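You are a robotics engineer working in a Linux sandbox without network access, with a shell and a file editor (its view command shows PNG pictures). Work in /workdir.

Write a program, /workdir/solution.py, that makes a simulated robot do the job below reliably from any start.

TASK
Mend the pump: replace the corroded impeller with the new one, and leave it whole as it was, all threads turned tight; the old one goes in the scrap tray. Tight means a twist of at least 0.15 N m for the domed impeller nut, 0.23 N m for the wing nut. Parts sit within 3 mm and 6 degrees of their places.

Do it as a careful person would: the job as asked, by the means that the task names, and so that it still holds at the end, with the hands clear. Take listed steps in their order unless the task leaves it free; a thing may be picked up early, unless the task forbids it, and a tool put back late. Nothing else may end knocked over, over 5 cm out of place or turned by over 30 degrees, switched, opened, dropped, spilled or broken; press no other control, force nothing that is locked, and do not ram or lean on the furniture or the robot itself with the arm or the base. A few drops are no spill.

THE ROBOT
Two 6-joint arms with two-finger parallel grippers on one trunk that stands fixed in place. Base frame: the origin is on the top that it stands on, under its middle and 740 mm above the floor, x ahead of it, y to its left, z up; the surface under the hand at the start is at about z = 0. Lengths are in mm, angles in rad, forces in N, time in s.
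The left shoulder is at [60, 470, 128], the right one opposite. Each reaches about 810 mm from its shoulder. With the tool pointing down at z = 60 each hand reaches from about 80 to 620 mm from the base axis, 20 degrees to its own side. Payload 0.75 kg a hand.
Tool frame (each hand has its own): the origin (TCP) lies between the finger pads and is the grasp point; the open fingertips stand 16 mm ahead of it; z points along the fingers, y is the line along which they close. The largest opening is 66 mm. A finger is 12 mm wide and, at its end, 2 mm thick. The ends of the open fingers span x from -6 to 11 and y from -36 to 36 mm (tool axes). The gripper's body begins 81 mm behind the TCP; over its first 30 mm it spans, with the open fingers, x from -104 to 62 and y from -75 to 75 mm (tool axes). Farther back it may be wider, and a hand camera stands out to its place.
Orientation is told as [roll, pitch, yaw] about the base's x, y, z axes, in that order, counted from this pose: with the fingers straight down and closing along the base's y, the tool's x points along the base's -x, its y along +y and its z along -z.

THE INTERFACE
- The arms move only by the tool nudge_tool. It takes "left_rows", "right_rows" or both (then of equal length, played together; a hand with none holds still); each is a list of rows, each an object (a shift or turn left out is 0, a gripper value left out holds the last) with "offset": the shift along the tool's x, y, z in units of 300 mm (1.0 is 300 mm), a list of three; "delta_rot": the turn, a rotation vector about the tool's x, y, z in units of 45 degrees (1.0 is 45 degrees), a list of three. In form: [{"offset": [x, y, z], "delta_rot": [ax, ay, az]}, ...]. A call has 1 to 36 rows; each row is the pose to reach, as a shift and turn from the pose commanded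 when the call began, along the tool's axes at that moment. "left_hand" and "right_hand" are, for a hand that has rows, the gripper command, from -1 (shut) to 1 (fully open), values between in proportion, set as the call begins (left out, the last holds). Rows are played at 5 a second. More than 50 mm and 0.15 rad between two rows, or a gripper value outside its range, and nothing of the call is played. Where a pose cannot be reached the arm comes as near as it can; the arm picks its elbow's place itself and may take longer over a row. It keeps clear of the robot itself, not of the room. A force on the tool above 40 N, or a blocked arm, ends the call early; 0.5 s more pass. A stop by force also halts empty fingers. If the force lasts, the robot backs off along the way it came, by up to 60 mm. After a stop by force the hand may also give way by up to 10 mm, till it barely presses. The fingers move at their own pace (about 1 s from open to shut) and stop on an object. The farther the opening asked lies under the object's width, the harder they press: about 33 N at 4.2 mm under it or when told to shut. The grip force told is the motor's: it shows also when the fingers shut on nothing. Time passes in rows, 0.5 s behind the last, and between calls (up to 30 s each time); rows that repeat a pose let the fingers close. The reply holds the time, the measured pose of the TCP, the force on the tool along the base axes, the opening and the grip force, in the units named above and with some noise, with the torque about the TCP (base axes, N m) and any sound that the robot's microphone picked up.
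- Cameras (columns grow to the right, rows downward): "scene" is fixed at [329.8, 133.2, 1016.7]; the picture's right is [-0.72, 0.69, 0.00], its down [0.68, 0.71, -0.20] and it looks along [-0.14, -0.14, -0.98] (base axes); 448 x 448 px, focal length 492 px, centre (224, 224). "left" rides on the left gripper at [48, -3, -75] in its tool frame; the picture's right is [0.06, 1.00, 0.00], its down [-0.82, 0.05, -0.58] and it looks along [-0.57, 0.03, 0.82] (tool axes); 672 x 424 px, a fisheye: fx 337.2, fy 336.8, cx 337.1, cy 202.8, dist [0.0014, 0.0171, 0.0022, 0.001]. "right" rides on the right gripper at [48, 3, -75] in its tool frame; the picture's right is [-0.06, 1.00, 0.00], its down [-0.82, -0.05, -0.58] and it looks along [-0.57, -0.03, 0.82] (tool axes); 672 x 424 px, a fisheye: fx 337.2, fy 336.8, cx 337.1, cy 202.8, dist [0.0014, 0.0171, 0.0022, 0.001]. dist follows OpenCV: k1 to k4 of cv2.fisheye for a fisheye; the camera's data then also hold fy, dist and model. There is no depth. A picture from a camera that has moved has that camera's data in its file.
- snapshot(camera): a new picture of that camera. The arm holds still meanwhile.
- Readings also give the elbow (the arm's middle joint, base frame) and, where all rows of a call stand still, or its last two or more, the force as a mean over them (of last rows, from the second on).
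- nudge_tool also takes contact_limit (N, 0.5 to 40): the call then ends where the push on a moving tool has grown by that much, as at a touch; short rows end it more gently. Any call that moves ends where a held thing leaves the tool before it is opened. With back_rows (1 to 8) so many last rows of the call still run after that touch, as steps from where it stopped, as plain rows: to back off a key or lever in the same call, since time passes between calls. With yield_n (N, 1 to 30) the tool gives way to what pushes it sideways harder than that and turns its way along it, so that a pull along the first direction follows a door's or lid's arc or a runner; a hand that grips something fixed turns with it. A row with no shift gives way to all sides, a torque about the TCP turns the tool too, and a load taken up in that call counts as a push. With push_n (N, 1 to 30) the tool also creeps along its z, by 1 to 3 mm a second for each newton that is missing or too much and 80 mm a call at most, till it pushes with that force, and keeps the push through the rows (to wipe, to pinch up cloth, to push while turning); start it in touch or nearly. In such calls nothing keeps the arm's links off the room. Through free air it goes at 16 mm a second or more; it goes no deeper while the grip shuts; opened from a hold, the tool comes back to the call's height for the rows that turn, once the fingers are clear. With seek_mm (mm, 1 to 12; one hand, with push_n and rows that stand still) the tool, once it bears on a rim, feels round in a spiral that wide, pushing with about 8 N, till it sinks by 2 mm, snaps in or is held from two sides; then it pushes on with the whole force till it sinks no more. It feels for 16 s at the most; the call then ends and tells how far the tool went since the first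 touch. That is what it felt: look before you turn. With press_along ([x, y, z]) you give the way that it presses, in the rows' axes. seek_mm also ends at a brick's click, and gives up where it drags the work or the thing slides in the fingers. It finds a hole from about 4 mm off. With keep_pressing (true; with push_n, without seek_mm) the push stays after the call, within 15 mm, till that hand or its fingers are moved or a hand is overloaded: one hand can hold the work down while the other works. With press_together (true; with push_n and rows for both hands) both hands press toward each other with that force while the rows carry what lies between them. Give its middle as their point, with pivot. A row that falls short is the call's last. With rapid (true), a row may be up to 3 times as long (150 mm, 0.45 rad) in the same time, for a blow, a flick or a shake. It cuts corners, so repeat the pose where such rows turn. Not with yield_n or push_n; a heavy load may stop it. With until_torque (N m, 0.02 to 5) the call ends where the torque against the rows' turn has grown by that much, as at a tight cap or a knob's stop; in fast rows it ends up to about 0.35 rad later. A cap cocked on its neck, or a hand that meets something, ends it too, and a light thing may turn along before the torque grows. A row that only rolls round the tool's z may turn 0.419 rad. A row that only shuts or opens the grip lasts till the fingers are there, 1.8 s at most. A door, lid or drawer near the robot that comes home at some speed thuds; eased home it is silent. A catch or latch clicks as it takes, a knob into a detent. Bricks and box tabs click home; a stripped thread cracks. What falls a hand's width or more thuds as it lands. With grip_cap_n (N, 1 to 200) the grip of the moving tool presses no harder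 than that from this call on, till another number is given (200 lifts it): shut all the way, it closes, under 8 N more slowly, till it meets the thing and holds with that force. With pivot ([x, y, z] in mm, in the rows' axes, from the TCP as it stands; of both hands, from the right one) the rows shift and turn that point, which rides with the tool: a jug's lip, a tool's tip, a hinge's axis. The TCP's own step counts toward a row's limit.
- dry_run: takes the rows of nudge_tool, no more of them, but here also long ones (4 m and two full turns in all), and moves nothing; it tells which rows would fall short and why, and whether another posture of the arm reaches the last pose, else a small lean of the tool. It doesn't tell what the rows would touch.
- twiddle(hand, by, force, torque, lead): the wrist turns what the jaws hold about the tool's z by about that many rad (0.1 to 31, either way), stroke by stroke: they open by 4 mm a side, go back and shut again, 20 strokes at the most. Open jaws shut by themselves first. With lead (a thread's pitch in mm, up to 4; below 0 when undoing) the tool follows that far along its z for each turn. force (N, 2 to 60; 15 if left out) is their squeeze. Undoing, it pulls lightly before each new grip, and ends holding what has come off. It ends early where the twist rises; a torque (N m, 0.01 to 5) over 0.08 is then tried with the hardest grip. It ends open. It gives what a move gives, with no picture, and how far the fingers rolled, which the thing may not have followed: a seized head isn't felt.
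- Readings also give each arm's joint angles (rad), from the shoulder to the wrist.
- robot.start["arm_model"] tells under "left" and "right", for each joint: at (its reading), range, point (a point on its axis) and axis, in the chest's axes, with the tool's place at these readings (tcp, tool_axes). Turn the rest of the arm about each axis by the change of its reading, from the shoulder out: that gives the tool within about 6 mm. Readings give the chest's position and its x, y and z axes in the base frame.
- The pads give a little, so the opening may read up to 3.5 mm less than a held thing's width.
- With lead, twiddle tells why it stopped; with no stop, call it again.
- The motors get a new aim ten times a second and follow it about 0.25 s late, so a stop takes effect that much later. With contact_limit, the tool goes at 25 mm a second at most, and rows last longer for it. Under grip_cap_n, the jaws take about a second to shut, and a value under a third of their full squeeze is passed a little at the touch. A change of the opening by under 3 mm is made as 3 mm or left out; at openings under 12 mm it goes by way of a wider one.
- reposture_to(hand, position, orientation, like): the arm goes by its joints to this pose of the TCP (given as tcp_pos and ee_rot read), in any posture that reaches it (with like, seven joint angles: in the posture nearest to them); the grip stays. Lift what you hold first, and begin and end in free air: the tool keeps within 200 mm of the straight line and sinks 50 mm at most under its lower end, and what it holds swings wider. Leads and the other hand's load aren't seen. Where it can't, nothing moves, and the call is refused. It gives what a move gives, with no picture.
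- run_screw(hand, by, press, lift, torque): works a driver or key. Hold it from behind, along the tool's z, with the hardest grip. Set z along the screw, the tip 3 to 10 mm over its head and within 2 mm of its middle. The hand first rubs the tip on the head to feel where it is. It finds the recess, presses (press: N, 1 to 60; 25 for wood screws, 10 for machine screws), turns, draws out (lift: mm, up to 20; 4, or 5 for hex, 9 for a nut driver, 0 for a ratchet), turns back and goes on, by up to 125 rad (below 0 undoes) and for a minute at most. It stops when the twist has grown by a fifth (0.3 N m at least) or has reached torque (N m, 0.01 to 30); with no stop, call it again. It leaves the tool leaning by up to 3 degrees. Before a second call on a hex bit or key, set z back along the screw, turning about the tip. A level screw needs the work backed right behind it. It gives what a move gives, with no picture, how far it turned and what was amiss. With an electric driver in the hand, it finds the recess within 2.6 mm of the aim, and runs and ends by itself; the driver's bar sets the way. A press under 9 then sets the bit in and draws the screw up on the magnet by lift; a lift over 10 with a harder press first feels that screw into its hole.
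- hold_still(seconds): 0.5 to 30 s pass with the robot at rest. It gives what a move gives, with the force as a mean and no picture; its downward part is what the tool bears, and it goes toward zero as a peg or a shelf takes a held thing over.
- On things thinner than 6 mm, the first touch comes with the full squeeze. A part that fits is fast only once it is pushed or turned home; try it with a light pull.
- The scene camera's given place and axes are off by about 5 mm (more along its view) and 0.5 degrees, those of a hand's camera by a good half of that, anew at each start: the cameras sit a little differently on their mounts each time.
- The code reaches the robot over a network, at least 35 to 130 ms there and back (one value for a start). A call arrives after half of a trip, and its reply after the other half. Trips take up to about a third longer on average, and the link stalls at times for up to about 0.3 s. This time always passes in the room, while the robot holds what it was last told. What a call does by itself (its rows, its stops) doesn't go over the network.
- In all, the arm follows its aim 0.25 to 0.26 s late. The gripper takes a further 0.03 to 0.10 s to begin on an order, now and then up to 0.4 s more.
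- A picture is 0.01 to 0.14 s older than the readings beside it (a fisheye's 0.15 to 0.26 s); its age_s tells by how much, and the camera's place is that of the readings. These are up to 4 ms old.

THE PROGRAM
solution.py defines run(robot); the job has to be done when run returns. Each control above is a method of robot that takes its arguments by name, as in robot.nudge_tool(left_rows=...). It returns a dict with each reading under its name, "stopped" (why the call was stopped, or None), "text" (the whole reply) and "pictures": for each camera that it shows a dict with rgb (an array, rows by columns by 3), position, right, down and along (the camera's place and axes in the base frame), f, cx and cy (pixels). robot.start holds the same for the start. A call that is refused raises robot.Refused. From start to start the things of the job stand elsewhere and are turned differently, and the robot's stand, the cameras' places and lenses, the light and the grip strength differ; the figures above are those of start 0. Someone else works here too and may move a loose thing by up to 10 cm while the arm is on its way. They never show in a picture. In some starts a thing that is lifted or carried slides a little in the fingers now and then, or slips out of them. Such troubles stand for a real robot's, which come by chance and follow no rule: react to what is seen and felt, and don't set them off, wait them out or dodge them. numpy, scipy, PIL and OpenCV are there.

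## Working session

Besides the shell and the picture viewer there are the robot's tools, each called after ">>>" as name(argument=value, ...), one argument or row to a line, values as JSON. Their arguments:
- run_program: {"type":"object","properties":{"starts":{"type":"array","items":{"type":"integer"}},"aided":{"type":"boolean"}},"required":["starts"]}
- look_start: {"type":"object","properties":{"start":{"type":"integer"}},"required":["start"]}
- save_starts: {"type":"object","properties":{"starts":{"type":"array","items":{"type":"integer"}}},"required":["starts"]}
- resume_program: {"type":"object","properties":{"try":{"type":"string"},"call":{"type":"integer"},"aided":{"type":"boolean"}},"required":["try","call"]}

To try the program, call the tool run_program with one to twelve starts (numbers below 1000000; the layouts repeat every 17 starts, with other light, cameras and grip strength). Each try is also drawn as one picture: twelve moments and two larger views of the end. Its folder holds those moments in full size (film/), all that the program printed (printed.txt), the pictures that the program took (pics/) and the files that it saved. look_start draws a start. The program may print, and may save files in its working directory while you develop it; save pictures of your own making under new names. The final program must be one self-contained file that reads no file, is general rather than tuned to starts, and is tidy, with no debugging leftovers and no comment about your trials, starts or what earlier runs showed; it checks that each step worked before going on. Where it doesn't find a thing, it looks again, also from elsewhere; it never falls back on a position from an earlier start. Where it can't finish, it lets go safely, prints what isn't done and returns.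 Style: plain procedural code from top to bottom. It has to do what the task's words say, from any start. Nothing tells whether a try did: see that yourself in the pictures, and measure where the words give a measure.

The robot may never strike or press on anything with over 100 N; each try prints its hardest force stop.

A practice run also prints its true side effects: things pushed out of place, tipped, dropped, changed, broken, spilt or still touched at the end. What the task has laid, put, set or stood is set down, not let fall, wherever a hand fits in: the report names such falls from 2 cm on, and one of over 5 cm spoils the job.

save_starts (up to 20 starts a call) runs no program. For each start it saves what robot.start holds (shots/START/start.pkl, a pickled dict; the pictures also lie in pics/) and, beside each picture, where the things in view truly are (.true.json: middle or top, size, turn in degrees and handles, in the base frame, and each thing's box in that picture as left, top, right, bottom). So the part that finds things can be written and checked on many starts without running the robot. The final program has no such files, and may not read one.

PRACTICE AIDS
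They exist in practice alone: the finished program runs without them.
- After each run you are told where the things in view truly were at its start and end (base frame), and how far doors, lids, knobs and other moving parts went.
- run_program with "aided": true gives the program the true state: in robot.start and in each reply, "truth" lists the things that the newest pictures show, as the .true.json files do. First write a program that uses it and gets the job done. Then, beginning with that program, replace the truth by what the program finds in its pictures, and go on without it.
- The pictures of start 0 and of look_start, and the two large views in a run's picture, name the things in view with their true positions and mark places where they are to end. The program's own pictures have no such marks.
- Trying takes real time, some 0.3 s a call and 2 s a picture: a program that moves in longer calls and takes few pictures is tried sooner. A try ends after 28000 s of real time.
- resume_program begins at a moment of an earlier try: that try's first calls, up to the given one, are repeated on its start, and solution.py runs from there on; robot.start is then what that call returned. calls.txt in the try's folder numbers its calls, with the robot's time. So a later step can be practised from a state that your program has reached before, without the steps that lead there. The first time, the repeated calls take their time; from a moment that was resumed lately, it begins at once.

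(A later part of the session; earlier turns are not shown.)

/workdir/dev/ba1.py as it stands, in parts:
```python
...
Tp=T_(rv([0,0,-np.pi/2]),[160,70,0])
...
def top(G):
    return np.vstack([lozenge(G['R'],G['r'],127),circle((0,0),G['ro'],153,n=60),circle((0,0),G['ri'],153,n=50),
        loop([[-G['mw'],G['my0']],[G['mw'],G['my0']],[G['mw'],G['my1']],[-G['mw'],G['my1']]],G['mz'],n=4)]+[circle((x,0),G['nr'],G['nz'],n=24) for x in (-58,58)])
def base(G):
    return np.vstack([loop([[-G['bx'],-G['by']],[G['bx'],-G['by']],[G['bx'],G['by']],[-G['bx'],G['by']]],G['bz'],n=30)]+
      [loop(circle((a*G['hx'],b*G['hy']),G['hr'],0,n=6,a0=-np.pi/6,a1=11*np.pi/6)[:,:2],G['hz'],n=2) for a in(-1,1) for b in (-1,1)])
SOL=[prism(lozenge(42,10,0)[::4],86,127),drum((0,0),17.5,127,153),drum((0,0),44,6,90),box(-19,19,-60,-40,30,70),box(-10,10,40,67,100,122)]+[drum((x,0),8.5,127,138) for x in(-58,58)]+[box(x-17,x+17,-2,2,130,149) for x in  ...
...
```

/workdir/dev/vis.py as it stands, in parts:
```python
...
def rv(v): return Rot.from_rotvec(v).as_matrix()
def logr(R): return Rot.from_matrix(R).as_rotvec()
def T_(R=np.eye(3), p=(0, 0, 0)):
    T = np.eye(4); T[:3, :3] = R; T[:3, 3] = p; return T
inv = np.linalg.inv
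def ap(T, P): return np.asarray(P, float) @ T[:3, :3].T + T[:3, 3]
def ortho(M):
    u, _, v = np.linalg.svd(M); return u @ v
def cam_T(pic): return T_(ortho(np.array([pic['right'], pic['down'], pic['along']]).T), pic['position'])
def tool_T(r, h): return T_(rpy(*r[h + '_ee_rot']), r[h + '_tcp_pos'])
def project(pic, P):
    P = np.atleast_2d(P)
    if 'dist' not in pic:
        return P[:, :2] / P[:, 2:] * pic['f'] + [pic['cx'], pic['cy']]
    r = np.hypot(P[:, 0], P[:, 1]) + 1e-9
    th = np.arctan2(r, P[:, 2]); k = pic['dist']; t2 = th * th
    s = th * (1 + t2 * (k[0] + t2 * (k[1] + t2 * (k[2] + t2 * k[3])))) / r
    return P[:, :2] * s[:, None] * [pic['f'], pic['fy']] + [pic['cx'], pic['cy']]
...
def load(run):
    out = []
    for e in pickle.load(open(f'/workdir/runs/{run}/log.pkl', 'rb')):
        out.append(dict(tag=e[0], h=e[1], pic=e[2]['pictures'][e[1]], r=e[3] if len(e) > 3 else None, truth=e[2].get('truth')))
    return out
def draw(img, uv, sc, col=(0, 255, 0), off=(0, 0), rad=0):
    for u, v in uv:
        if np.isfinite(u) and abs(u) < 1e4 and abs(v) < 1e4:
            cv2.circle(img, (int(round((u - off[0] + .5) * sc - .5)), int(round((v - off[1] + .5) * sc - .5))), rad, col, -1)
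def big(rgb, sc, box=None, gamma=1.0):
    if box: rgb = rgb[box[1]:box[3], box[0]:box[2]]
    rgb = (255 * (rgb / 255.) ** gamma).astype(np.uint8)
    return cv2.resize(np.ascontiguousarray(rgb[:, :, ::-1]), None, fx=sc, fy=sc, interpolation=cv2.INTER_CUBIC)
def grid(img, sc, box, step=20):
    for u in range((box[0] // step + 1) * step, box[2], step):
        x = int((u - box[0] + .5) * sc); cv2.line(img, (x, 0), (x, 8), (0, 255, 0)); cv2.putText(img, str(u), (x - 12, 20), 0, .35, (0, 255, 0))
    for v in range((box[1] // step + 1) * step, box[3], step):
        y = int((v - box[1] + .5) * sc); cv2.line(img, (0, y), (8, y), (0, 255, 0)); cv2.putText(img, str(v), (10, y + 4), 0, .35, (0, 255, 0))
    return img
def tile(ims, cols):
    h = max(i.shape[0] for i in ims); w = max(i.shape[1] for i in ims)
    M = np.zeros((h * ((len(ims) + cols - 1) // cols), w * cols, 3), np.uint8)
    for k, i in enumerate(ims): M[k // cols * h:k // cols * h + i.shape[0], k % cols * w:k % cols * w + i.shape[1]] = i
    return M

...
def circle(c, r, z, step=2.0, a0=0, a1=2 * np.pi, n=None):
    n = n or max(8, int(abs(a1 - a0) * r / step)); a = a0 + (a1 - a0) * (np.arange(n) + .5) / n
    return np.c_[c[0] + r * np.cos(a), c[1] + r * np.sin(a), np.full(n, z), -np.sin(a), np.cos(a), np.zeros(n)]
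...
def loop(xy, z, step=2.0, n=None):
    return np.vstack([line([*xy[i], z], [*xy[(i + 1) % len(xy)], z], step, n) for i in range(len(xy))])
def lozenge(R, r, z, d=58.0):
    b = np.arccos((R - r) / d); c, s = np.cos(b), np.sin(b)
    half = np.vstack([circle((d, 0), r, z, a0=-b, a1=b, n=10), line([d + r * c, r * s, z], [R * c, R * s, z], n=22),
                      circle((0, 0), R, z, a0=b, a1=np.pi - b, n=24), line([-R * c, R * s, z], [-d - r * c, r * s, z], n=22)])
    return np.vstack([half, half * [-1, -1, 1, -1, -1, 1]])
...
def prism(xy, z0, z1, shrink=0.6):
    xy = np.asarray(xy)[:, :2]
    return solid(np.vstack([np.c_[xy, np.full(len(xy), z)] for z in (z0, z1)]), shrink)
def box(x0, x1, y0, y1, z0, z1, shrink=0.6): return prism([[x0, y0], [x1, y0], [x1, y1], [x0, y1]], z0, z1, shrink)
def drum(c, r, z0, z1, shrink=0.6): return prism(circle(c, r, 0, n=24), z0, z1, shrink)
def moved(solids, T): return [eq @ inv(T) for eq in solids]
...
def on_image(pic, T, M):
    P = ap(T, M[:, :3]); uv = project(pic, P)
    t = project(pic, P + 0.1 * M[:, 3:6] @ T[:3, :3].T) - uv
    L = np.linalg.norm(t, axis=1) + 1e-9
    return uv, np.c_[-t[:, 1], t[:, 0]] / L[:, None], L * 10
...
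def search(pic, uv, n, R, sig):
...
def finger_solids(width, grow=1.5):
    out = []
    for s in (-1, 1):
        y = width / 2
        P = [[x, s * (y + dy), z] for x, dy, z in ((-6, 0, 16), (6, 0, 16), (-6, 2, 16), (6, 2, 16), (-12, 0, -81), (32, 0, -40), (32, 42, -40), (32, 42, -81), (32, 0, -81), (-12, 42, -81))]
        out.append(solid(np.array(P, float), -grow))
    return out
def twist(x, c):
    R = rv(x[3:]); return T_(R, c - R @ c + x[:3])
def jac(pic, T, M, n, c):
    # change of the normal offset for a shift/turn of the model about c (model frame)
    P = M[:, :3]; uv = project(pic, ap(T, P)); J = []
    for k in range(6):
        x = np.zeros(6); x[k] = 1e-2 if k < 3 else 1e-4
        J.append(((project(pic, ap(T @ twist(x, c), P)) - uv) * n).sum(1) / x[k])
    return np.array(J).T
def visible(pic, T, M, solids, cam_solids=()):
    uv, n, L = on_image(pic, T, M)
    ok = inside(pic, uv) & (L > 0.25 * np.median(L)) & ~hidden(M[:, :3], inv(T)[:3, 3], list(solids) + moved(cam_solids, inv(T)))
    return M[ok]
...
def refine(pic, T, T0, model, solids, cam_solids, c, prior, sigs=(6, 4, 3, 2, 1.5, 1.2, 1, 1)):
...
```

View /workdir/pics/a.png

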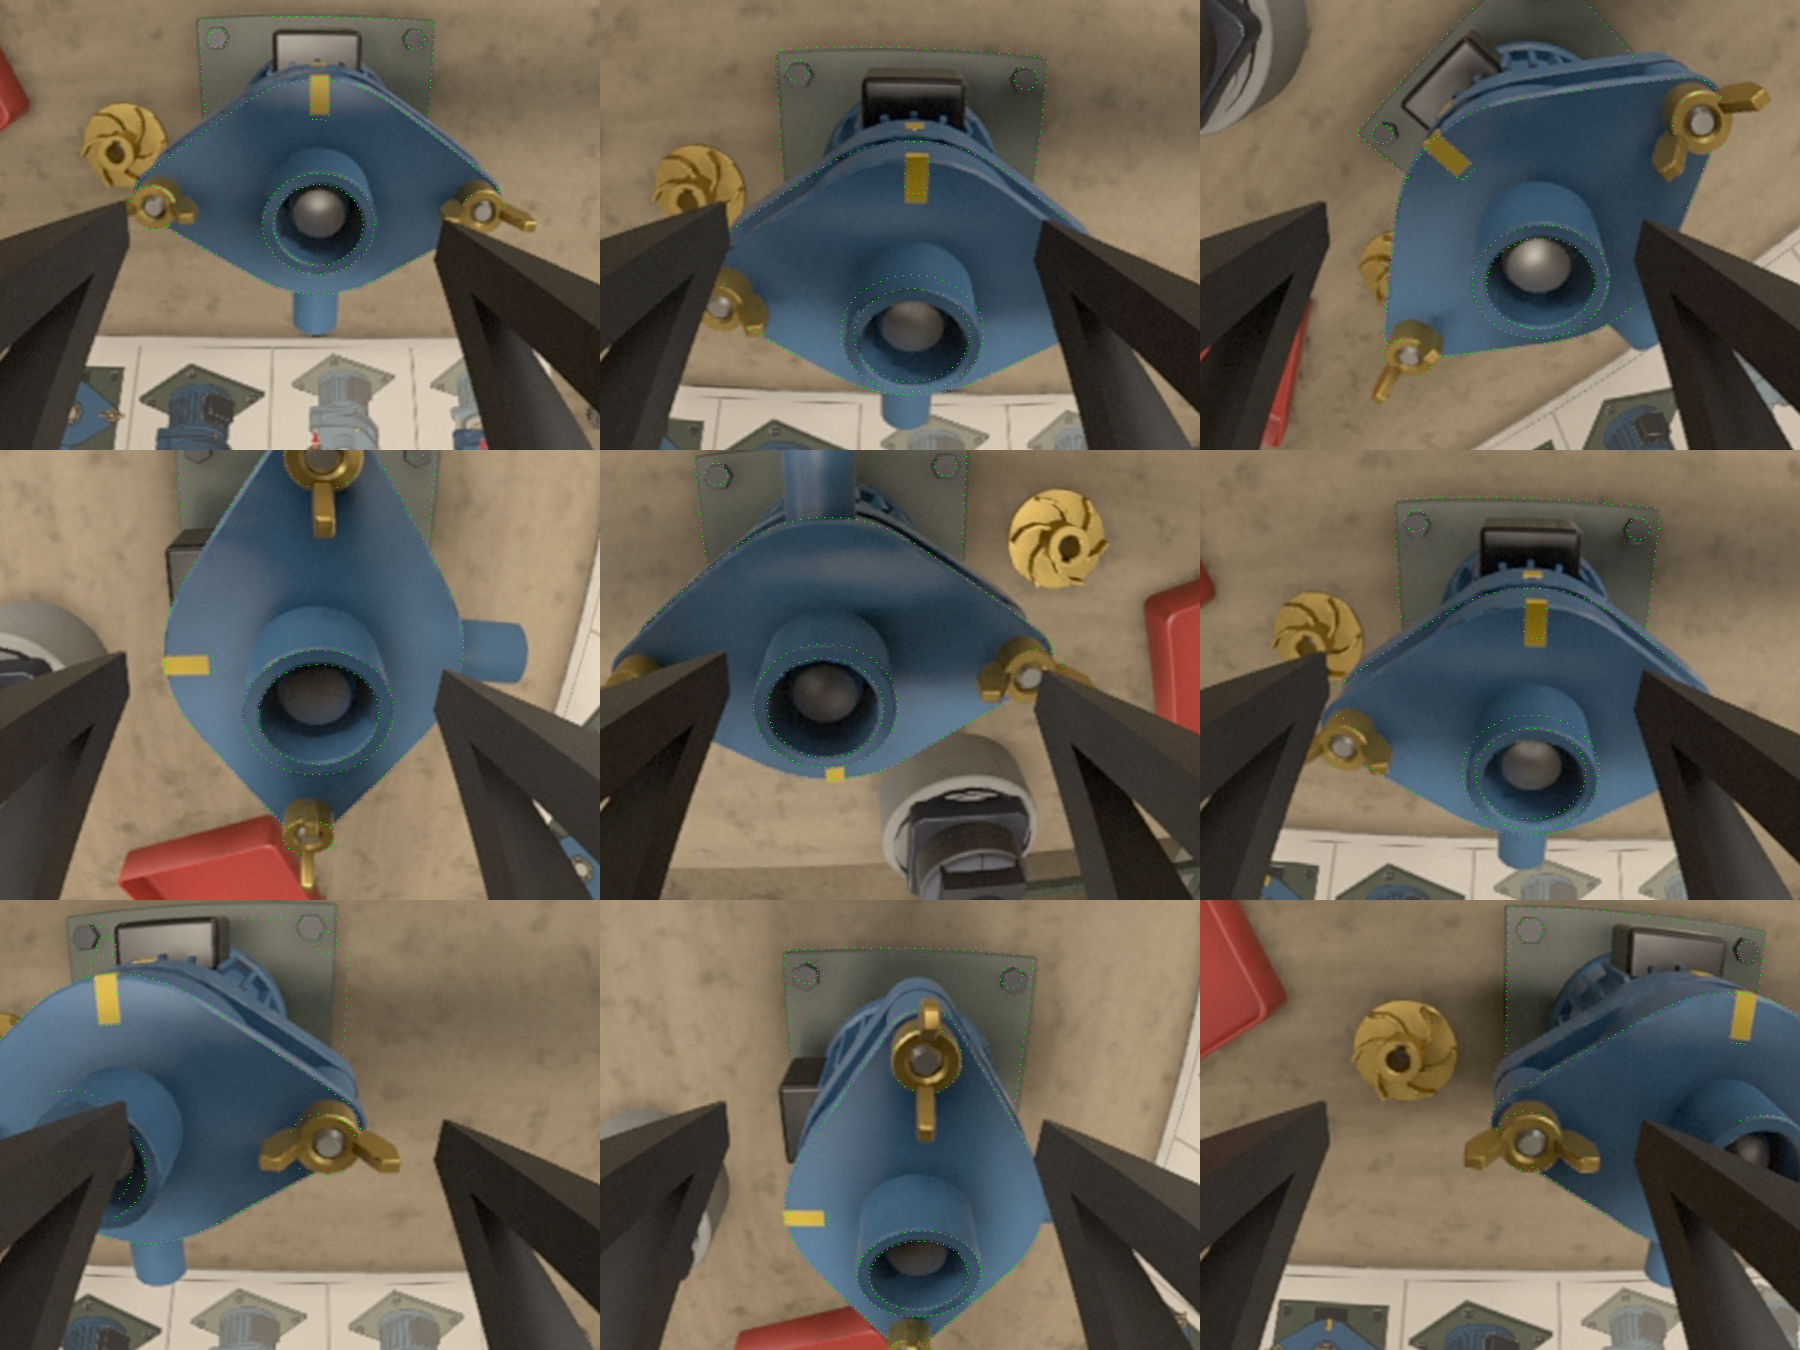

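```bash
cd /workdir && cat > dev/ba.py <<'E'
from vis import *
def bundle(pics, Ts, G, keys, model, solids, cam_solids, c, iters=(3,2,2,1.5,1,1,1,1), fixpose=False, gprior=3.0):
    G=dict(G); Ts=list(Ts); N=len(pics); K=len(keys)
    for sig in iters:
        M=model(G); dM=[]
        for k in keys:
            G2=dict(G); G2[k]+=1e-2; dM.append(model(G2)[:,:3])
        A=np.zeros((6*N+K,6*N+K)); b=np.zeros(6*N+K); st=[]
        for i,(pic,T) in enumerate(zip(pics,Ts)):
            Mi=visible(pic,T,np.c_[M,np.arange(len(M))],solids,cam_solids[i]); idx=Mi[:,-1].astype(int)
            uv,n,_=on_image(pic,T,Mi); off,w=search(pic,uv,n,int(2.5*sig+1),sig)
            J=np.c_[jac(pic,T,Mi,n,c), np.array([((project(pic,ap(T,d[idx]))-uv)*n).sum(1)/1e-2 for d in dM]).T]
            ww=w/(1+(off/(.6*sig))**2); ii=np.r_[6*i+np.arange(6),6*N+np.arange(K)]
            A[np.ix_(ii,ii)]+=J.T@(J*ww[:,None]); b[ii]+=J.T@(ww*off); st.append(np.mean((abs(off)<1)&(w>0)))
        pr=np.r_[np.tile(np.array([3,3,3,.02,.02,.02])*(1e-4 if fixpose else 1),N),np.full(K,gprior)]
        x=np.linalg.solve(A+np.diag(1/pr**2),b)
        Ts=[T@twist(x[6*i:6*i+6],c) for i,T in enumerate(Ts)]
        for j,k in enumerate(keys): G[k]+=x[6*N+j]
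    return G,Ts,np.array(st)
E
cat > dev/ba2.py <<'E'
exec(open('/workdir/dev/ba1.py').read().split('ims=[]')[0])
from ba import *
Ts=pickle.load(open('/tmp/T4.pkl','rb'))
pics=[e['pic'] for e in L]
fs=[moved(finger_solids(66),inv(cam_T(e['pic']))@tool_T(e['r'],'left')) for e in L]
E=[Tp@inv(T)@inv(cam_T(p)) for T,p in zip(Ts,pics)]
c=np.array([0,0,140.])
for bad,good in ((1,0),(15,14),(13,5),(20,14),(24,21),(17,16),(19,18)):
    T=inv(E[good]@cam_T(pics[bad]))@Tp
    Ts[bad],I=refine(pics[bad],T,T,np.vstack([top(G),base(G)]),SOL,fs[bad],c,np.array([3,3,3,.01,.01,.01]))
G.update(iz=153.,tz=127.,ox=0.,oy=0.,mx=0.)
def top2(G):
    M=np.vstack([lozenge(G['R'],G['r'],G['tz']),circle((0,0),G['ro'],G['iz'],n=60),circle((0,0),G['ri'],G['iz'],n=50),
        loop([[-G['mw'],G['my0']],[G['mw'],G['my0']],[G['mw'],G['my1']],[-G['mw'],G['my1']]],G['mz'],n=4)])
    M[:,0]+=G['ox'];M[:,1]+=G['oy']
    return np.vstack([M]+[circle((x,0),G['nr'],G['nz'],n=24) for x in (-58,58)])
model=lambda G:np.vstack([top2(G),base(G)])
keys=[k for k in G if k not in('tz','ni','mx')]
for rep in range(2):
    G,Ts,st=bundle(pics,Ts,G,keys,model,SOL,fs,c)
    print({k:round(float(v),2) for k,v in G.items()}); print(st)
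for i,(e,T) in enumerate(zip(L,Ts)):
    Tc=cam_T(e['pic']);Tt=tool_T(e['r'],'left');E=Tp@inv(T)@inv(Tc)
    print(i,np.array(e['r']['left_joint angles'])[[0,1,3,4,5,6]],'tcp err',(E@Tt)[:3,3]-Tt[:3,3],'rot',np.degrees(logr(E[:3,:3])))
pickle.dump((G,Ts),open('/tmp/T4b.pkl','wb'))
E
time python3 dev/ba2.py
```

```text
{'R': 42.68, 'r': 10.67, 'ro': 17.7, 'ri': 13.92, 'bx': 64.81, 'by': 60.49, 'bz': 9.93, 'hx': 53.89, 'hy': 49.58, 'hr': 6.16, 'hz': 14.15, 'my0': -43.34, 'my1': -29.93, 'mw': 3.13, 'mz': 127.57, 'nr': 8.45, 'nz': 138.18, 'ni': 4.5, 'iz': 153.19, 'tz': 127.0, 'ox': 0.19, 'oy': 0.07, 'mx': 0.0}
[0.78 0.73 0.85 0.74 0.85 0.79 0.82 0.77 0.8  0.75 0.8  0.8  0.84 0.81 0.77 0.76 0.8  0.74 0.8  0.81 0.8  0.73 0.8  0.84 0.45 0.85 0.81]
{'R': 43.04, 'r': 11.05, 'ro': 17.67, 'ri': 13.87, 'bx': 64.98, 'by': 60.94, 'bz': 11.33, 'hx': 54.24, 'hy': 50.18, 'hr': 6.12, 'hz': 14.0, 'my0': -43.35, 'my1': -29.93, 'mw': 3.13, 'mz': 128.35, 'nr': 8.46, 'nz': 138.87, 'ni': 4.5, 'iz': 154.01, 'tz': 127.0, 'ox': 0.16, 'oy': 0.04, 'mx': 0.0}
[0.83 0.8  0.87 0.7  0.88 0.8  0.81 0.72 0.85 0.77 0.85 0.83 0.85 0.87 0.81 0.76 0.77 0.83 0.79 0.89 0.79 0.8  0.76 0.82 0.47 0.86 0.83]
0 [ 1.35  0.17  1.38 -0.01  1.58  1.34] tcp err [-12.23  -8.31   4.31] rot [-2.78  1.61 -3.92]
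1 [ 1.39  0.17  1.52 -0.01  1.45  1.39] tcp err [-12.27  -8.5    3.82] rot [-2.57  1.6  -3.71]
2 [1.35 0.16 1.45 0.   1.56 0.55] tcp err [-12.33  -7.24   2.68] rot [-2.44  1.08 -3.93]
3 [1.35 0.12 1.57 0.01 1.45 0.55] tcp err [-12.57  -6.28   4.35] rot [-2.35  1.12 -3.02]
4 [ 1.33  0.13  1.45  0.    1.57 -0.24] tcp err [-10.33  -5.17   3.18] rot [-2.82  0.99 -4.08]
5 [ 1.31  0.13  1.58  0.    1.44 -0.26] tcp err [-9.62 -5.09  3.43] rot [-2.86  1.42 -3.56]
6 [ 1.3   0.14  1.44 -0.    1.56 -1.1 ] tcp err [-7.1  -6.28  4.25] rot [-2.19  1.46 -3.83]
7 [ 1.27  0.15  1.53 -0.    1.46 -1.13] tcp err [-7.15 -5.88  4.62] rot [-2.32  0.95 -3.96]
8 [ 1.29  0.19  1.39  0.    1.57 -1.84] tcp err [-6.31 -8.01  3.64] rot [-2.57  1.19 -3.9 ]
9 [ 1.28  0.22  1.44  0.    1.48 -1.87] tcp err [-6.53 -6.88  2.6 ] rot [-2.89  1.13 -3.46]
10 [ 1.3   0.22  1.37  0.    1.58 -2.59] tcp err [-6.47 -9.51  2.77] rot [-2.77  1.59 -3.85]
11 [ 1.3   0.25  1.37  0.    1.5  -2.6 ] tcp err [-6.39 -9.24  3.78] rot [-3.05  1.05 -3.74]
12 [ 1.32  0.14  1.44  0.    1.56 -0.25] tcp err [-10.65  -5.79   3.55] rot [-2.95  1.04 -4.27]
13 [ 1.32  0.1   1.6  -0.    1.44 -0.25] tcp err [-10.07  -5.27   3.52] rot [-2.68  1.39 -3.51]
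14 [1.34 0.15 1.41 0.   1.57 1.34] tcp err [-11.98  -8.3    4.49] rot [-2.9   1.58 -4.08]
15 [1.39 0.17 1.5  0.   1.46 1.38] tcp err [-12.56  -8.55   3.68] rot [-2.56  1.45 -3.56]
16 [1.35 0.2  1.38 0.01 1.58 2.14] tcp err [-10.93 -10.25   4.61] rot [-2.95  1.67 -3.92]
17 [ 1.37  0.23  1.41 -0.    1.48  2.18] tcp err [-10.38 -10.27   4.53] rot [-2.81  1.72 -3.76]
18 [ 1.34  0.23  1.35 -0.    1.59  2.84] tcp err [ -8.87 -10.75   4.09] rot [-3.02  1.79 -3.89]
19 [1.34 0.24 1.37 0.   1.5  2.84] tcp err [ -8.38 -10.54   4.52] rot [-2.89  1.54 -3.74]
20 [1.29 0.02 1.72 0.   1.41 1.3 ] tcp err [-11.47  -8.53   4.41] rot [-2.72  1.55 -3.63]
21 [ 1.29  0.01  1.73  0.    1.42 -0.28] tcp err [-10.2   -6.09   1.79] rot [-3.33  1.09 -3.56]
22 [ 1.28  0.    1.73  0.    1.41 -1.86] tcp err [-6.41 -7.    5.22] rot [-2.32  0.78 -3.94]
23 [ 1.34  0.37  1.21 -0.    1.56 -1.8 ] tcp err [-6.34 -7.17  3.56] rot [-2.79  1.09 -3.85]
24 [ 1.36  0.39  1.19 -0.    1.56 -0.21] tcp err [-13.54  -2.49  14.34] rot [-4.42  0.96 -4.15]
25 [ 1.36  0.4   1.18 -0.    1.56  1.36] tcp err [-10.96  -8.64   3.83] rot [-2.5   1.74 -3.8 ]
26 [ 1.33  0.2   1.36  0.    1.6  -0.23] tcp err [-10.54  -5.77   3.49] rot [-2.67  1.   -4.04]
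real	0m4.135s
user	0m4.019s
sys	0m0.261s
```

```bash
cd /workdir && cat > dev/ba3.py <<'E'
exec(open('/workdir/dev/ba2.py').read().split("keys=[k")[0])
from scipy.optimize import least_squares
G,Ts=pickle.load(open('/tmp/T4b.pkl','rb'))
G.update(R=43.,r=11.,iz=153.,mz=127.3,nz=138.,bz=10.,hz=14.)
keys=[k for k in G if k not in('tz','ni','mx','R','r','iz')]
Ts[24]=inv(Tp@inv(Ts[26])@inv(cam_T(pics[26]))@cam_T(pics[24]))@Tp
for rep in range(3):
    G,Ts,st=bundle(pics,Ts,G,keys,model,SOL,fs,c,iters=(2,1.5,1,1,1,1,1))
print({k:round(float(v),2) for k,v in G.items()}); print(st)
pickle.dump((G,Ts),open('/tmp/T4c.pkl','wb'))
st0=pickle.load(open('/workdir/shots/6/start.pkl','rb')); am=st0['arm_model']['left']
def fk(am,q):
    T=np.eye(4)
    for a,p,q0,qq in zip(am['axis'],am['point'],am['at'],q):
        if np.any(a):
            a=np.array(a)/np.linalg.norm(a); R=rv(a*(qq-q0)); T=T@T_(R,p-R@np.array(p))
    return T_(np.eye(3),[0,0,128])@T@T_(ortho(np.array(am['tool_axes']).T),am['tcp'])
Q=[np.array(e['r']['left_joint angles']) for e in L]
d=np.array([np.r_[fk(am,q)[:3,3]-e['r']['left_tcp_pos'],np.degrees(logr(fk(am,q)[:3,:3]@tool_T(e['r'],'left')[:3,:3].T))] for q,e in zip(Q,L)]); print('fk vs reading',d.mean(0),d.std(0))
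Ms=[inv(tool_T(e['r'],'left'))@cam_T(e['pic']) for e in L]; M0=T_(ortho(sum(m[:3,:3] for m in Ms)),np.mean([m[:3,3] for m in Ms],0)); print(M0.round(4).tolist())
def res(x):
    out=[]
    for q,T,e in zip(Q,Ts,L):
        dq=np.r_[x[:2],0,x[2:6]]
        Tt=fk(am,q+dq)@inv(fk(am,q))@cam_T(e['pic'])@inv(M0)
        Tc=Tt@T_(rv(x[9:12]),x[6:9])@M0
        D=inv(Tc)@Tp@inv(T); D=M0@D@inv(M0)
        out.append(np.r_[D[:3,3]/.5,logr(D[:3,:3])/.005])
    return np.r_[np.ravel(out),x[:6]/.05,x[6:9]/3,x[9:12]/.005]
s=least_squares(res,np.zeros(12),loss='soft_l1'); print(np.degrees(s.x[:6]),s.x[6:9],np.degrees(s.x[9:]))
r=s.fun[:-12].reshape(-1,6); print(np.c_[r[:,:3]*.5,np.degrees(r[:,3:]*.005)])
pickle.dump(T_(rv(s.x[9:12]),s.x[6:9])@M0,open('/tmp/M6.pkl','wb'))
E
time python3 dev/ba3.py
```

```text
{'R': 43.0, 'r': 11.0, 'ro': 17.79, 'ri': 13.93, 'bx': 63.77, 'by': 59.6, 'bz': 15.29, 'hx': 53.31, 'hy': 49.22, 'hr': 6.06, 'hz': 17.47, 'my0': -43.35, 'my1': -29.88, 'mw': 3.14, 'mz': 127.96, 'nr': 8.46, 'nz': 138.47, 'ni': 4.5, 'iz': 153.0, 'tz': 127.0, 'ox': 0.13, 'oy': 0.03, 'mx': 0.0}
[0.82 0.78 0.83 0.75 0.86 0.83 0.81 0.74 0.86 0.79 0.85 0.84 0.84 0.88 0.8  0.78 0.79 0.82 0.78 0.88 0.8  0.77 0.8  0.84 0.37 0.86 0.84]
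fk vs reading [-0.09  0.02 -0.09  0.01  0.01 -0.02] [0.21 0.24 0.27 0.08 0.05 0.05]
[[0.0601, -0.8165, -0.5741, 47.5737], [0.9982, 0.0493, 0.0344, -2.7623], [0.0002, -0.5752, 0.818, -74.6839], [0.0, 0.0, 0.0, 1.0]]
[ 0.57 -0.43  0.56  1.98 -2.38 -3.39] [ 3.15 -1.27 -2.69] [-0.1  -0.42  0.02]
[[  0.36   0.53  -0.2    0.23   0.05   0.05]
 [ -0.31  -0.03   0.72  -0.02  -0.22   0.04]
 [ -0.16  -0.77   0.98  -0.57  -0.18   0.17]
 [  0.83  -0.36  -0.83  -0.3   -0.05  -0.51]
 [  0.22  -0.16   0.06  -0.26  -0.05   0.16]
 [  0.17   0.41  -0.12   0.25  -0.16  -0.09]
 [  0.24   0.92  -0.95   0.59   0.15  -0.18]
 [  0.45   0.19  -1.25   0.26   0.2   -0.06]
 [  0.28   0.77  -0.1    0.29  -0.09  -0.01]
 [ -0.26  -0.35   1.55   0.05  -0.28  -0.2 ]
 [  0.16  -0.05   0.81  -0.26  -0.28   0.02]
 [  0.05   0.03   0.48   0.05   0.17   0.09]
 [ -0.49  -0.25  -0.32  -0.12  -0.16   0.35]
 [ -0.13  -0.01  -0.05   0.17  -0.07  -0.05]
 [  0.32   0.61  -0.46   0.31   0.04   0.16]
 [ -0.49  -0.13   1.27  -0.07  -0.15  -0.17]
 [  0.14   0.31  -0.24   0.19   0.15  -0.09]
 [ -0.46  -0.5    0.21  -0.05   0.13  -0.23]
 [  0.05   0.22  -0.31  -0.18   0.24  -0.08]
 [ -0.05  -0.44   0.36  -0.21   0.05  -0.16]
 [  0.23   0.76  -0.91   0.41   0.16   0.17]
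 [ -1.37  -0.74   2.84  -0.19  -0.88  -0.01]
 [ -1.05  -0.22  -1.93   0.17   0.41   0.17]
 [  0.73   0.45   0.69   0.45   0.05   0.11]
 [  3.07  -4.19 -11.3   -0.84  -2.04   1.39]
 [ -2.1    0.25   0.77  -0.55   0.21  -0.19]
 [ -0.42  -0.25  -0.21  -0.4    0.17   0.07]]
real	0m9.261s
user	0m9.115s
sys	0m0.248s
```

```bash
cd /workdir && cat > dev/ba4.py <<'E'
exec(open('/workdir/dev/ba2.py').read().split("keys=[k")[0])
L=load('004_start6'); pics=[e['pic'] for e in L]
st0=pickle.load(open('/workdir/shots/6/start.pkl','rb')); am=st0['arm_model']['left']
def fk(am,q):
    T=np.eye(4)
    for a,p,q0,qq in zip(am['axis'],am['point'],am['at'],q):
        if np.any(a):
            a=np.array(a)/np.linalg.norm(a); R=rv(a*(qq-q0)); T=T@T_(R,p-R@np.array(p))
    return T_(np.eye(3),[0,0,128])@T@T_(ortho(np.array(am['tool_axes']).T),am['tcp'])
Ms=[inv(tool_T(e['r'],'left'))@cam_T(e['pic']) for e in L]; M0=T_(ortho(sum(m[:3,:3] for m in Ms)),np.mean([m[:3,3] for m in Ms],0))
M6=pickle.load(open('/tmp/M6.pkl','rb'))
dq=np.radians([0.57,-0.43,0,0.56,1.98,-2.38,-3.39])
def camT(e):
    q=np.array(e['r']['left_joint angles'])
    return fk(am,q+dq)@inv(fk(am,q))@cam_T(e['pic'])@inv(M0)@M6
if __name__=='__main__':
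    G,Ts=pickle.load(open('/tmp/T4c.pkl','rb'))
    G.update(bx=65,by=61,bz=6,hx=54,hy=50,hz=10)
    M=np.vstack([top2(G),base(G),loop([[-65,-61],[65,-61],[65,61],[-65,61]],0),lozenge(43,11,96),lozenge(43,11,88)])
    ims=[]
    for i,b in ((28,(230,150,500,424)),(30,(200,250,470,424)),(32,(230,150,500,424)),(21,(230,0,500,274))):
        T=inv(camT(L[i]))@Tp
        im=big(pics[i]['rgb'],2.6,b,.6); draw(im,project(pics[i],ap(T,M[:,:3])),2.6,off=b[:2]); ims.append(im)
    cv2.imwrite('/workdir/pics/a.png',tile(ims,2))
E
time python3 dev/ba4.py
```

```text
real	0m1.431s
user	0m1.417s
sys	0m0.160s
```

View /workdir/pics/a.png

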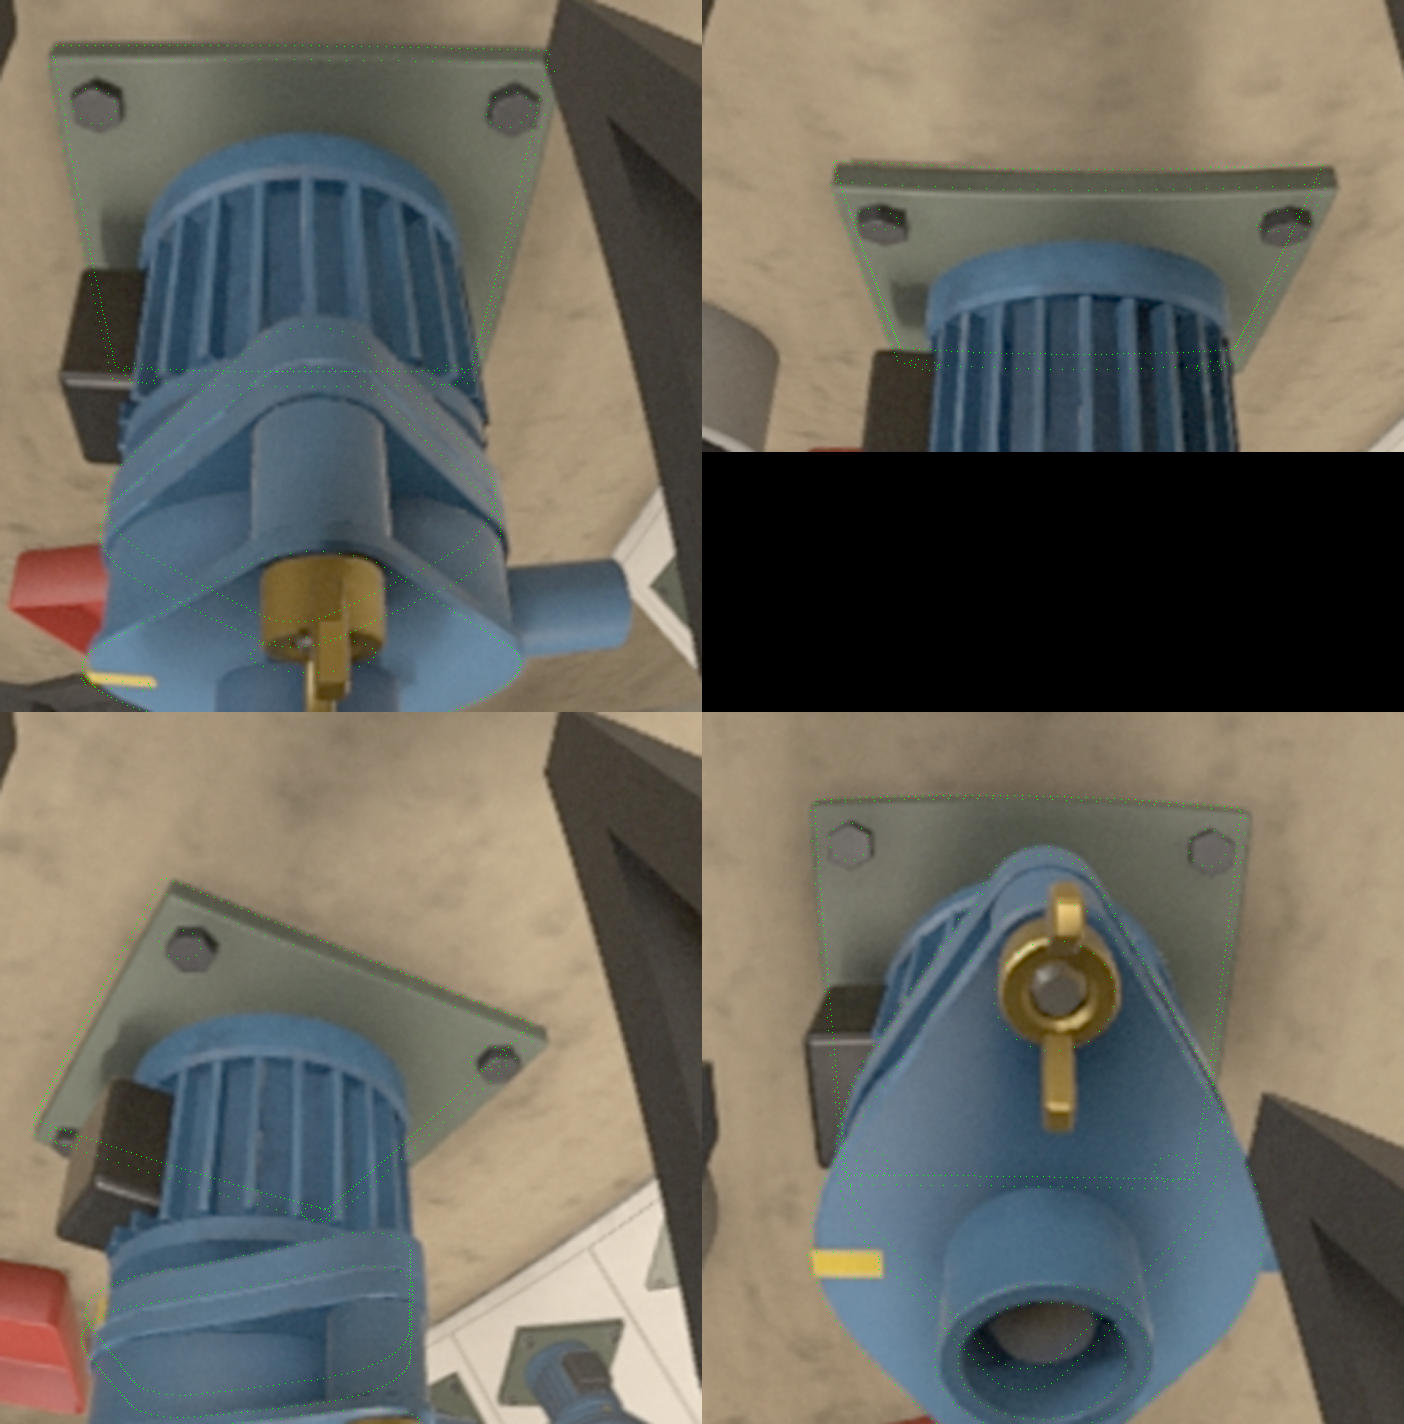

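```bash
cd /workdir && cat > dev/ba5.py <<'E'
exec(open('/workdir/dev/ba4.py').read().split("if __name__")[0])
from scipy.optimize import least_squares
L=L[:33];pics=pics[:33]
fs=[moved(finger_solids(66),inv(cam_T(e['pic']))@tool_T(e['r'],'left')) for e in L]
G,_=pickle.load(open('/tmp/T4c.pkl','rb'))
G.update(bx=66,by=62,bz=6,hx=55,hy=51,hz=10,fz=88,sx=58,mz=127.5,nz=138)
def model(G):
    b=[[-G['bx'],-G['by']],[G['bx'],-G['by']],[G['bx'],G['by']],[-G['bx'],G['by']]]
    return np.vstack([top2(G),base(G),loop(b,0,n=30),lozenge(43,11,G['fz'])])
SOL=[prism(lozenge(43,11,0)[::4],88,102),prism(lozenge(43,11,0)[::4],124,127),drum((0,0),42,96,127),drum((0,0),17.5,127,153),drum((0,0),44,6,90),box(-19,19,-60,-40,30,70),box(-10,10,40,67,100,122),box(-66,66,-62,62,-5,6,.3)]+[drum((x,0),9,96,138) for x in(-58,58)]+[box(x-17,x+17,-2,2,130,149) for x in (-58,58)]
keys=[k for k in G if k not in('ni','mx','sx')]
Q=[np.array(e['r']['left_joint angles']) for e in L]
def armT(x,i):
    q=Q[i];dq=np.r_[x[:2],0,x[2:6]]
    return inv(fk(am,q+dq)@inv(fk(am,q))@cam_T(L[i]['pic'])@inv(M0)@T_(rv(x[9:12]),x[6:9])@M0)@Tp
xa=np.r_[np.radians([0.57,-0.43,0.56,1.98,-2.38,-3.39]),3.15,-1.27,-2.69,0,0,0]
Ts=[armT(xa,i) for i in range(len(L))]
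c=np.array([0,0,140.]);N=len(L);K=len(keys)
def dev(x,i,T):
    D=inv(armT(x,i))@T; return np.r_[ap(D,c)-c,logr(D[:3,:3])]
sd=np.array([.6,.6,.4,.004,.004,.005])
for sig in (4,4,3,3,2,2,2,1.5,1.5,1,1,1,1,1,1,1,1,1,1):
    M=model(G); dM=[]
    for k in keys:
        G2=dict(G); G2[k]+=1e-2; dM.append(model(G2)[:,:3])
    n_=6*N+K+12; A=np.zeros((n_,n_)); b=np.zeros(n_); st=[]
    for i,(pic,T) in enumerate(zip(pics,Ts)):
        Mi=visible(pic,T,np.c_[M,np.arange(len(M))],SOL,fs[i]); idx=Mi[:,-1].astype(int)
        uv,n,_=on_image(pic,T,Mi); off,w=search(pic,uv,n,int(2.5*sig+1),sig)
        J=np.c_[jac(pic,T,Mi,n,c), np.array([((project(pic,ap(T,d[idx]))-uv)*n).sum(1)/1e-2 for d in dM]).T]
        ww=.3*w/(1+(off/(.6*sig))**2)/sig**2; ii=np.r_[6*i+np.arange(6),6*N+np.arange(K)]
        A[np.ix_(ii,ii)]+=J.T@(J*ww[:,None]); b[ii]+=J.T@(ww*off); st.append(np.mean((abs(off)<1)&(w>0)))
        d0=dev(xa,i,T); Ja=np.c_[np.eye(6),np.array([(dev(xa+1e-4*e,i,T)-d0)/1e-4 for e in np.eye(12)]).T]/sd[:,None]
        ii=np.r_[6*i+np.arange(6),6*N+K+np.arange(12)]
        A[np.ix_(ii,ii)]+=Ja.T@Ja; b[ii]-=Ja.T@(d0/sd)
    pa=np.r_[[.05]*6,3,3,3,.005,.005,.005]; b[-12:]-=xa/pa**2
    x=np.linalg.solve(A+np.diag(1/np.r_[np.full(6*N,1e3),np.full(K,3),pa]**2),b)
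    Ts=[T@twist(x[6*i:6*i+6],c) for i,T in enumerate(Ts)]; xa+=x[-12:]
    for j,k in enumerate(keys): G[k]+=x[6*N+j]
print({k:round(float(v),2) for k,v in G.items()}); print(np.array(st)); print(np.degrees(xa[:6]),xa[6:9],np.degrees(xa[9:]))
d=np.array([dev(xa,i,T) for i,T in enumerate(Ts)]); d[:,3:]*=57.3; print(d.std(0)); print(d[-8:])
pickle.dump((G,Ts,xa),open('/tmp/T4d.pkl','wb'))
pickle.dump(T_(rv(xa[9:12]),xa[6:9])@M0,open('/tmp/M6.pkl','wb'))
ims=[]
for i,b in ((1,(200,0,500,274)),(21,(230,0,500,274))):
    T=Ts[i]; Mi=visible(pics[i],T,model(G),SOL,fs[i])
    im=big(pics[i]['rgb'],2.6,b,.6); draw(im,project(pics[i],ap(T,Mi[:,:3])),2.6,off=b[:2]); ims.append(im)
cv2.imwrite('/workdir/pics/a.png',tile(ims,2))
E
time python3 dev/ba5.py
```

```text
{'R': 43.27, 'r': 11.3, 'ro': 17.63, 'ri': 13.87, 'bx': 66.63, 'by': 61.69, 'bz': 6.09, 'hx': 54.93, 'hy': 50.14, 'hr': 6.77, 'hz': 12.3, 'my0': -43.71, 'my1': -30.02, 'mw': 3.15, 'mz': 125.73, 'nr': 8.37, 'nz': 137.37, 'ni': 4.5, 'iz': 152.4, 'tz': 124.53, 'ox': -0.02, 'oy': 0.06, 'mx': 0.0, 'fz': 84.91, 'sx': 58.0}
[0.83 0.75 0.82 0.83 0.84 0.7  0.74 0.73 0.86 0.75 0.75 0.82 0.85 0.85 0.81 0.77 0.77 0.83 0.78 0.87 0.83 0.81 0.82 0.84 0.72 0.85 0.84 0.7  0.85
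 0.93 0.92 0.81 0.86]
[ 0.41 -0.46  0.75  2.25 -2.55 -3.82] [ 2.44 -1.19 -2.71] [-0.06  0.26  0.04]
[0.34 0.46 0.17 0.07 0.09 0.06]
[[ 0.36 -0.52  0.1  -0.1  -0.05 -0.11]
 [-0.13 -0.42  0.04 -0.06 -0.   -0.15]
 [ 0.    1.4  -0.39  0.04 -0.19 -0.14]
 [-0.52  0.69 -0.21 -0.15  0.14 -0.17]
 [-0.28  0.92 -0.14 -0.    0.04 -0.17]
 [-0.16  0.38 -0.04  0.12  0.04 -0.06]
 [ 0.89  0.3   0.32  0.07 -0.12  0.01]
 [-0.86  0.48  0.08  0.05  0.31 -0.13]]
real	0m13.279s
user	0m13.154s
sys	0m0.284s
```

View /workdir/pics/a.png

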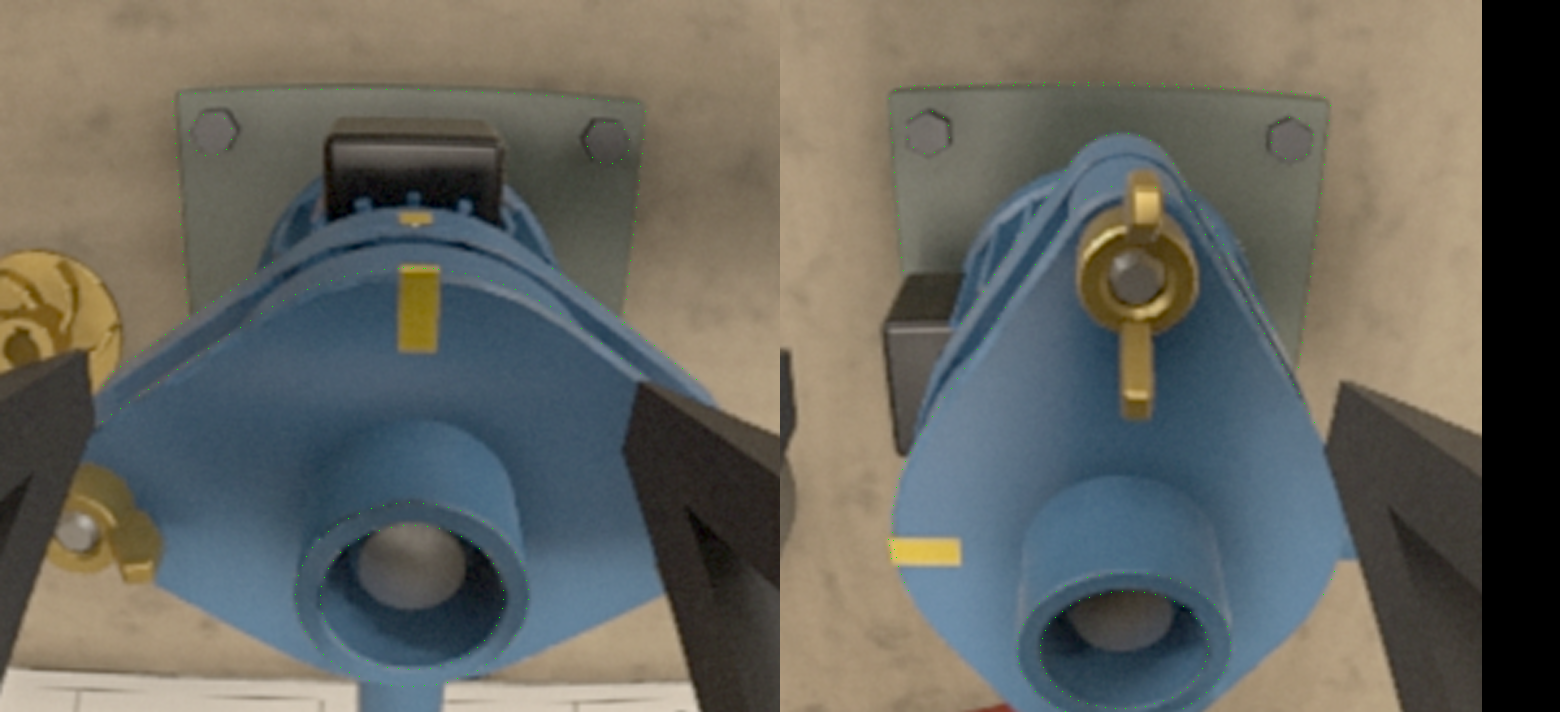

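```bash
cd /workdir
cat > dev/fing.py <<'E'
import sys; sys.path.insert(0,'/workdir/dev')
from vis import *
np.set_printoptions(precision=2,suppress=True,linewidth=150)
L=load('004_start6')[32:]
M6=pickle.load(open('/tmp/M6.pkl','rb'))
from scipy.optimize import least_squares
def tri(obs):
    # obs: (width, side, u, v) -> point (x, dy, z)
    def res(p):
        return np.ravel([project(L[0]['pic'],ap(inv(M6),[p[0],s*(w/2+p[1]),p[2]]))[0]-[u,v] for w,s,u,v in obs])
    r=least_squares(res,[0,0,0.]); return r.x, np.abs(r.fun).max()
print(tri([(65.9,-1,233,134),(65.9,1,445.5,145.5),(40,-1,274.5,135),(40,1,406.5,142),(16.9,-1,312,136),(16.9,1,368.5,139.5)]))
print(tri([(65.9,-1,236,162),(65.9,1,439.5,172.5),(40,-1,276,163),(40,1,401.5,169.5),(16.9,-1,312,164),(16.9,1,365.5,167.5)]))
print(tri([(65.9,1,463.5,194),(65.9,-1,212,183),(40,-1,258.5,183),(40,1,420.5,192),(16.9,-1,300,186),(16.9,1,378,190)]))
b=(0,110,672,424)
ims=[grid(big(L[i]['pic']['rgb'],1.5,b,.45),1.5,b,20) for i in (0,3)]
cv2.imwrite('/workdir/pics/a.png',tile(ims,1))
E
python3 dev/fing.py
```

```text
(array([ 8.28,  0.35, 16.78]), np.float64(1.9375813022735429))
(array([-1.26,  0.15, 16.23]), np.float64(1.2803686314057927))
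(array([ 1.65,  2.2 , -1.3 ]), np.float64(2.2723086664277616))
```

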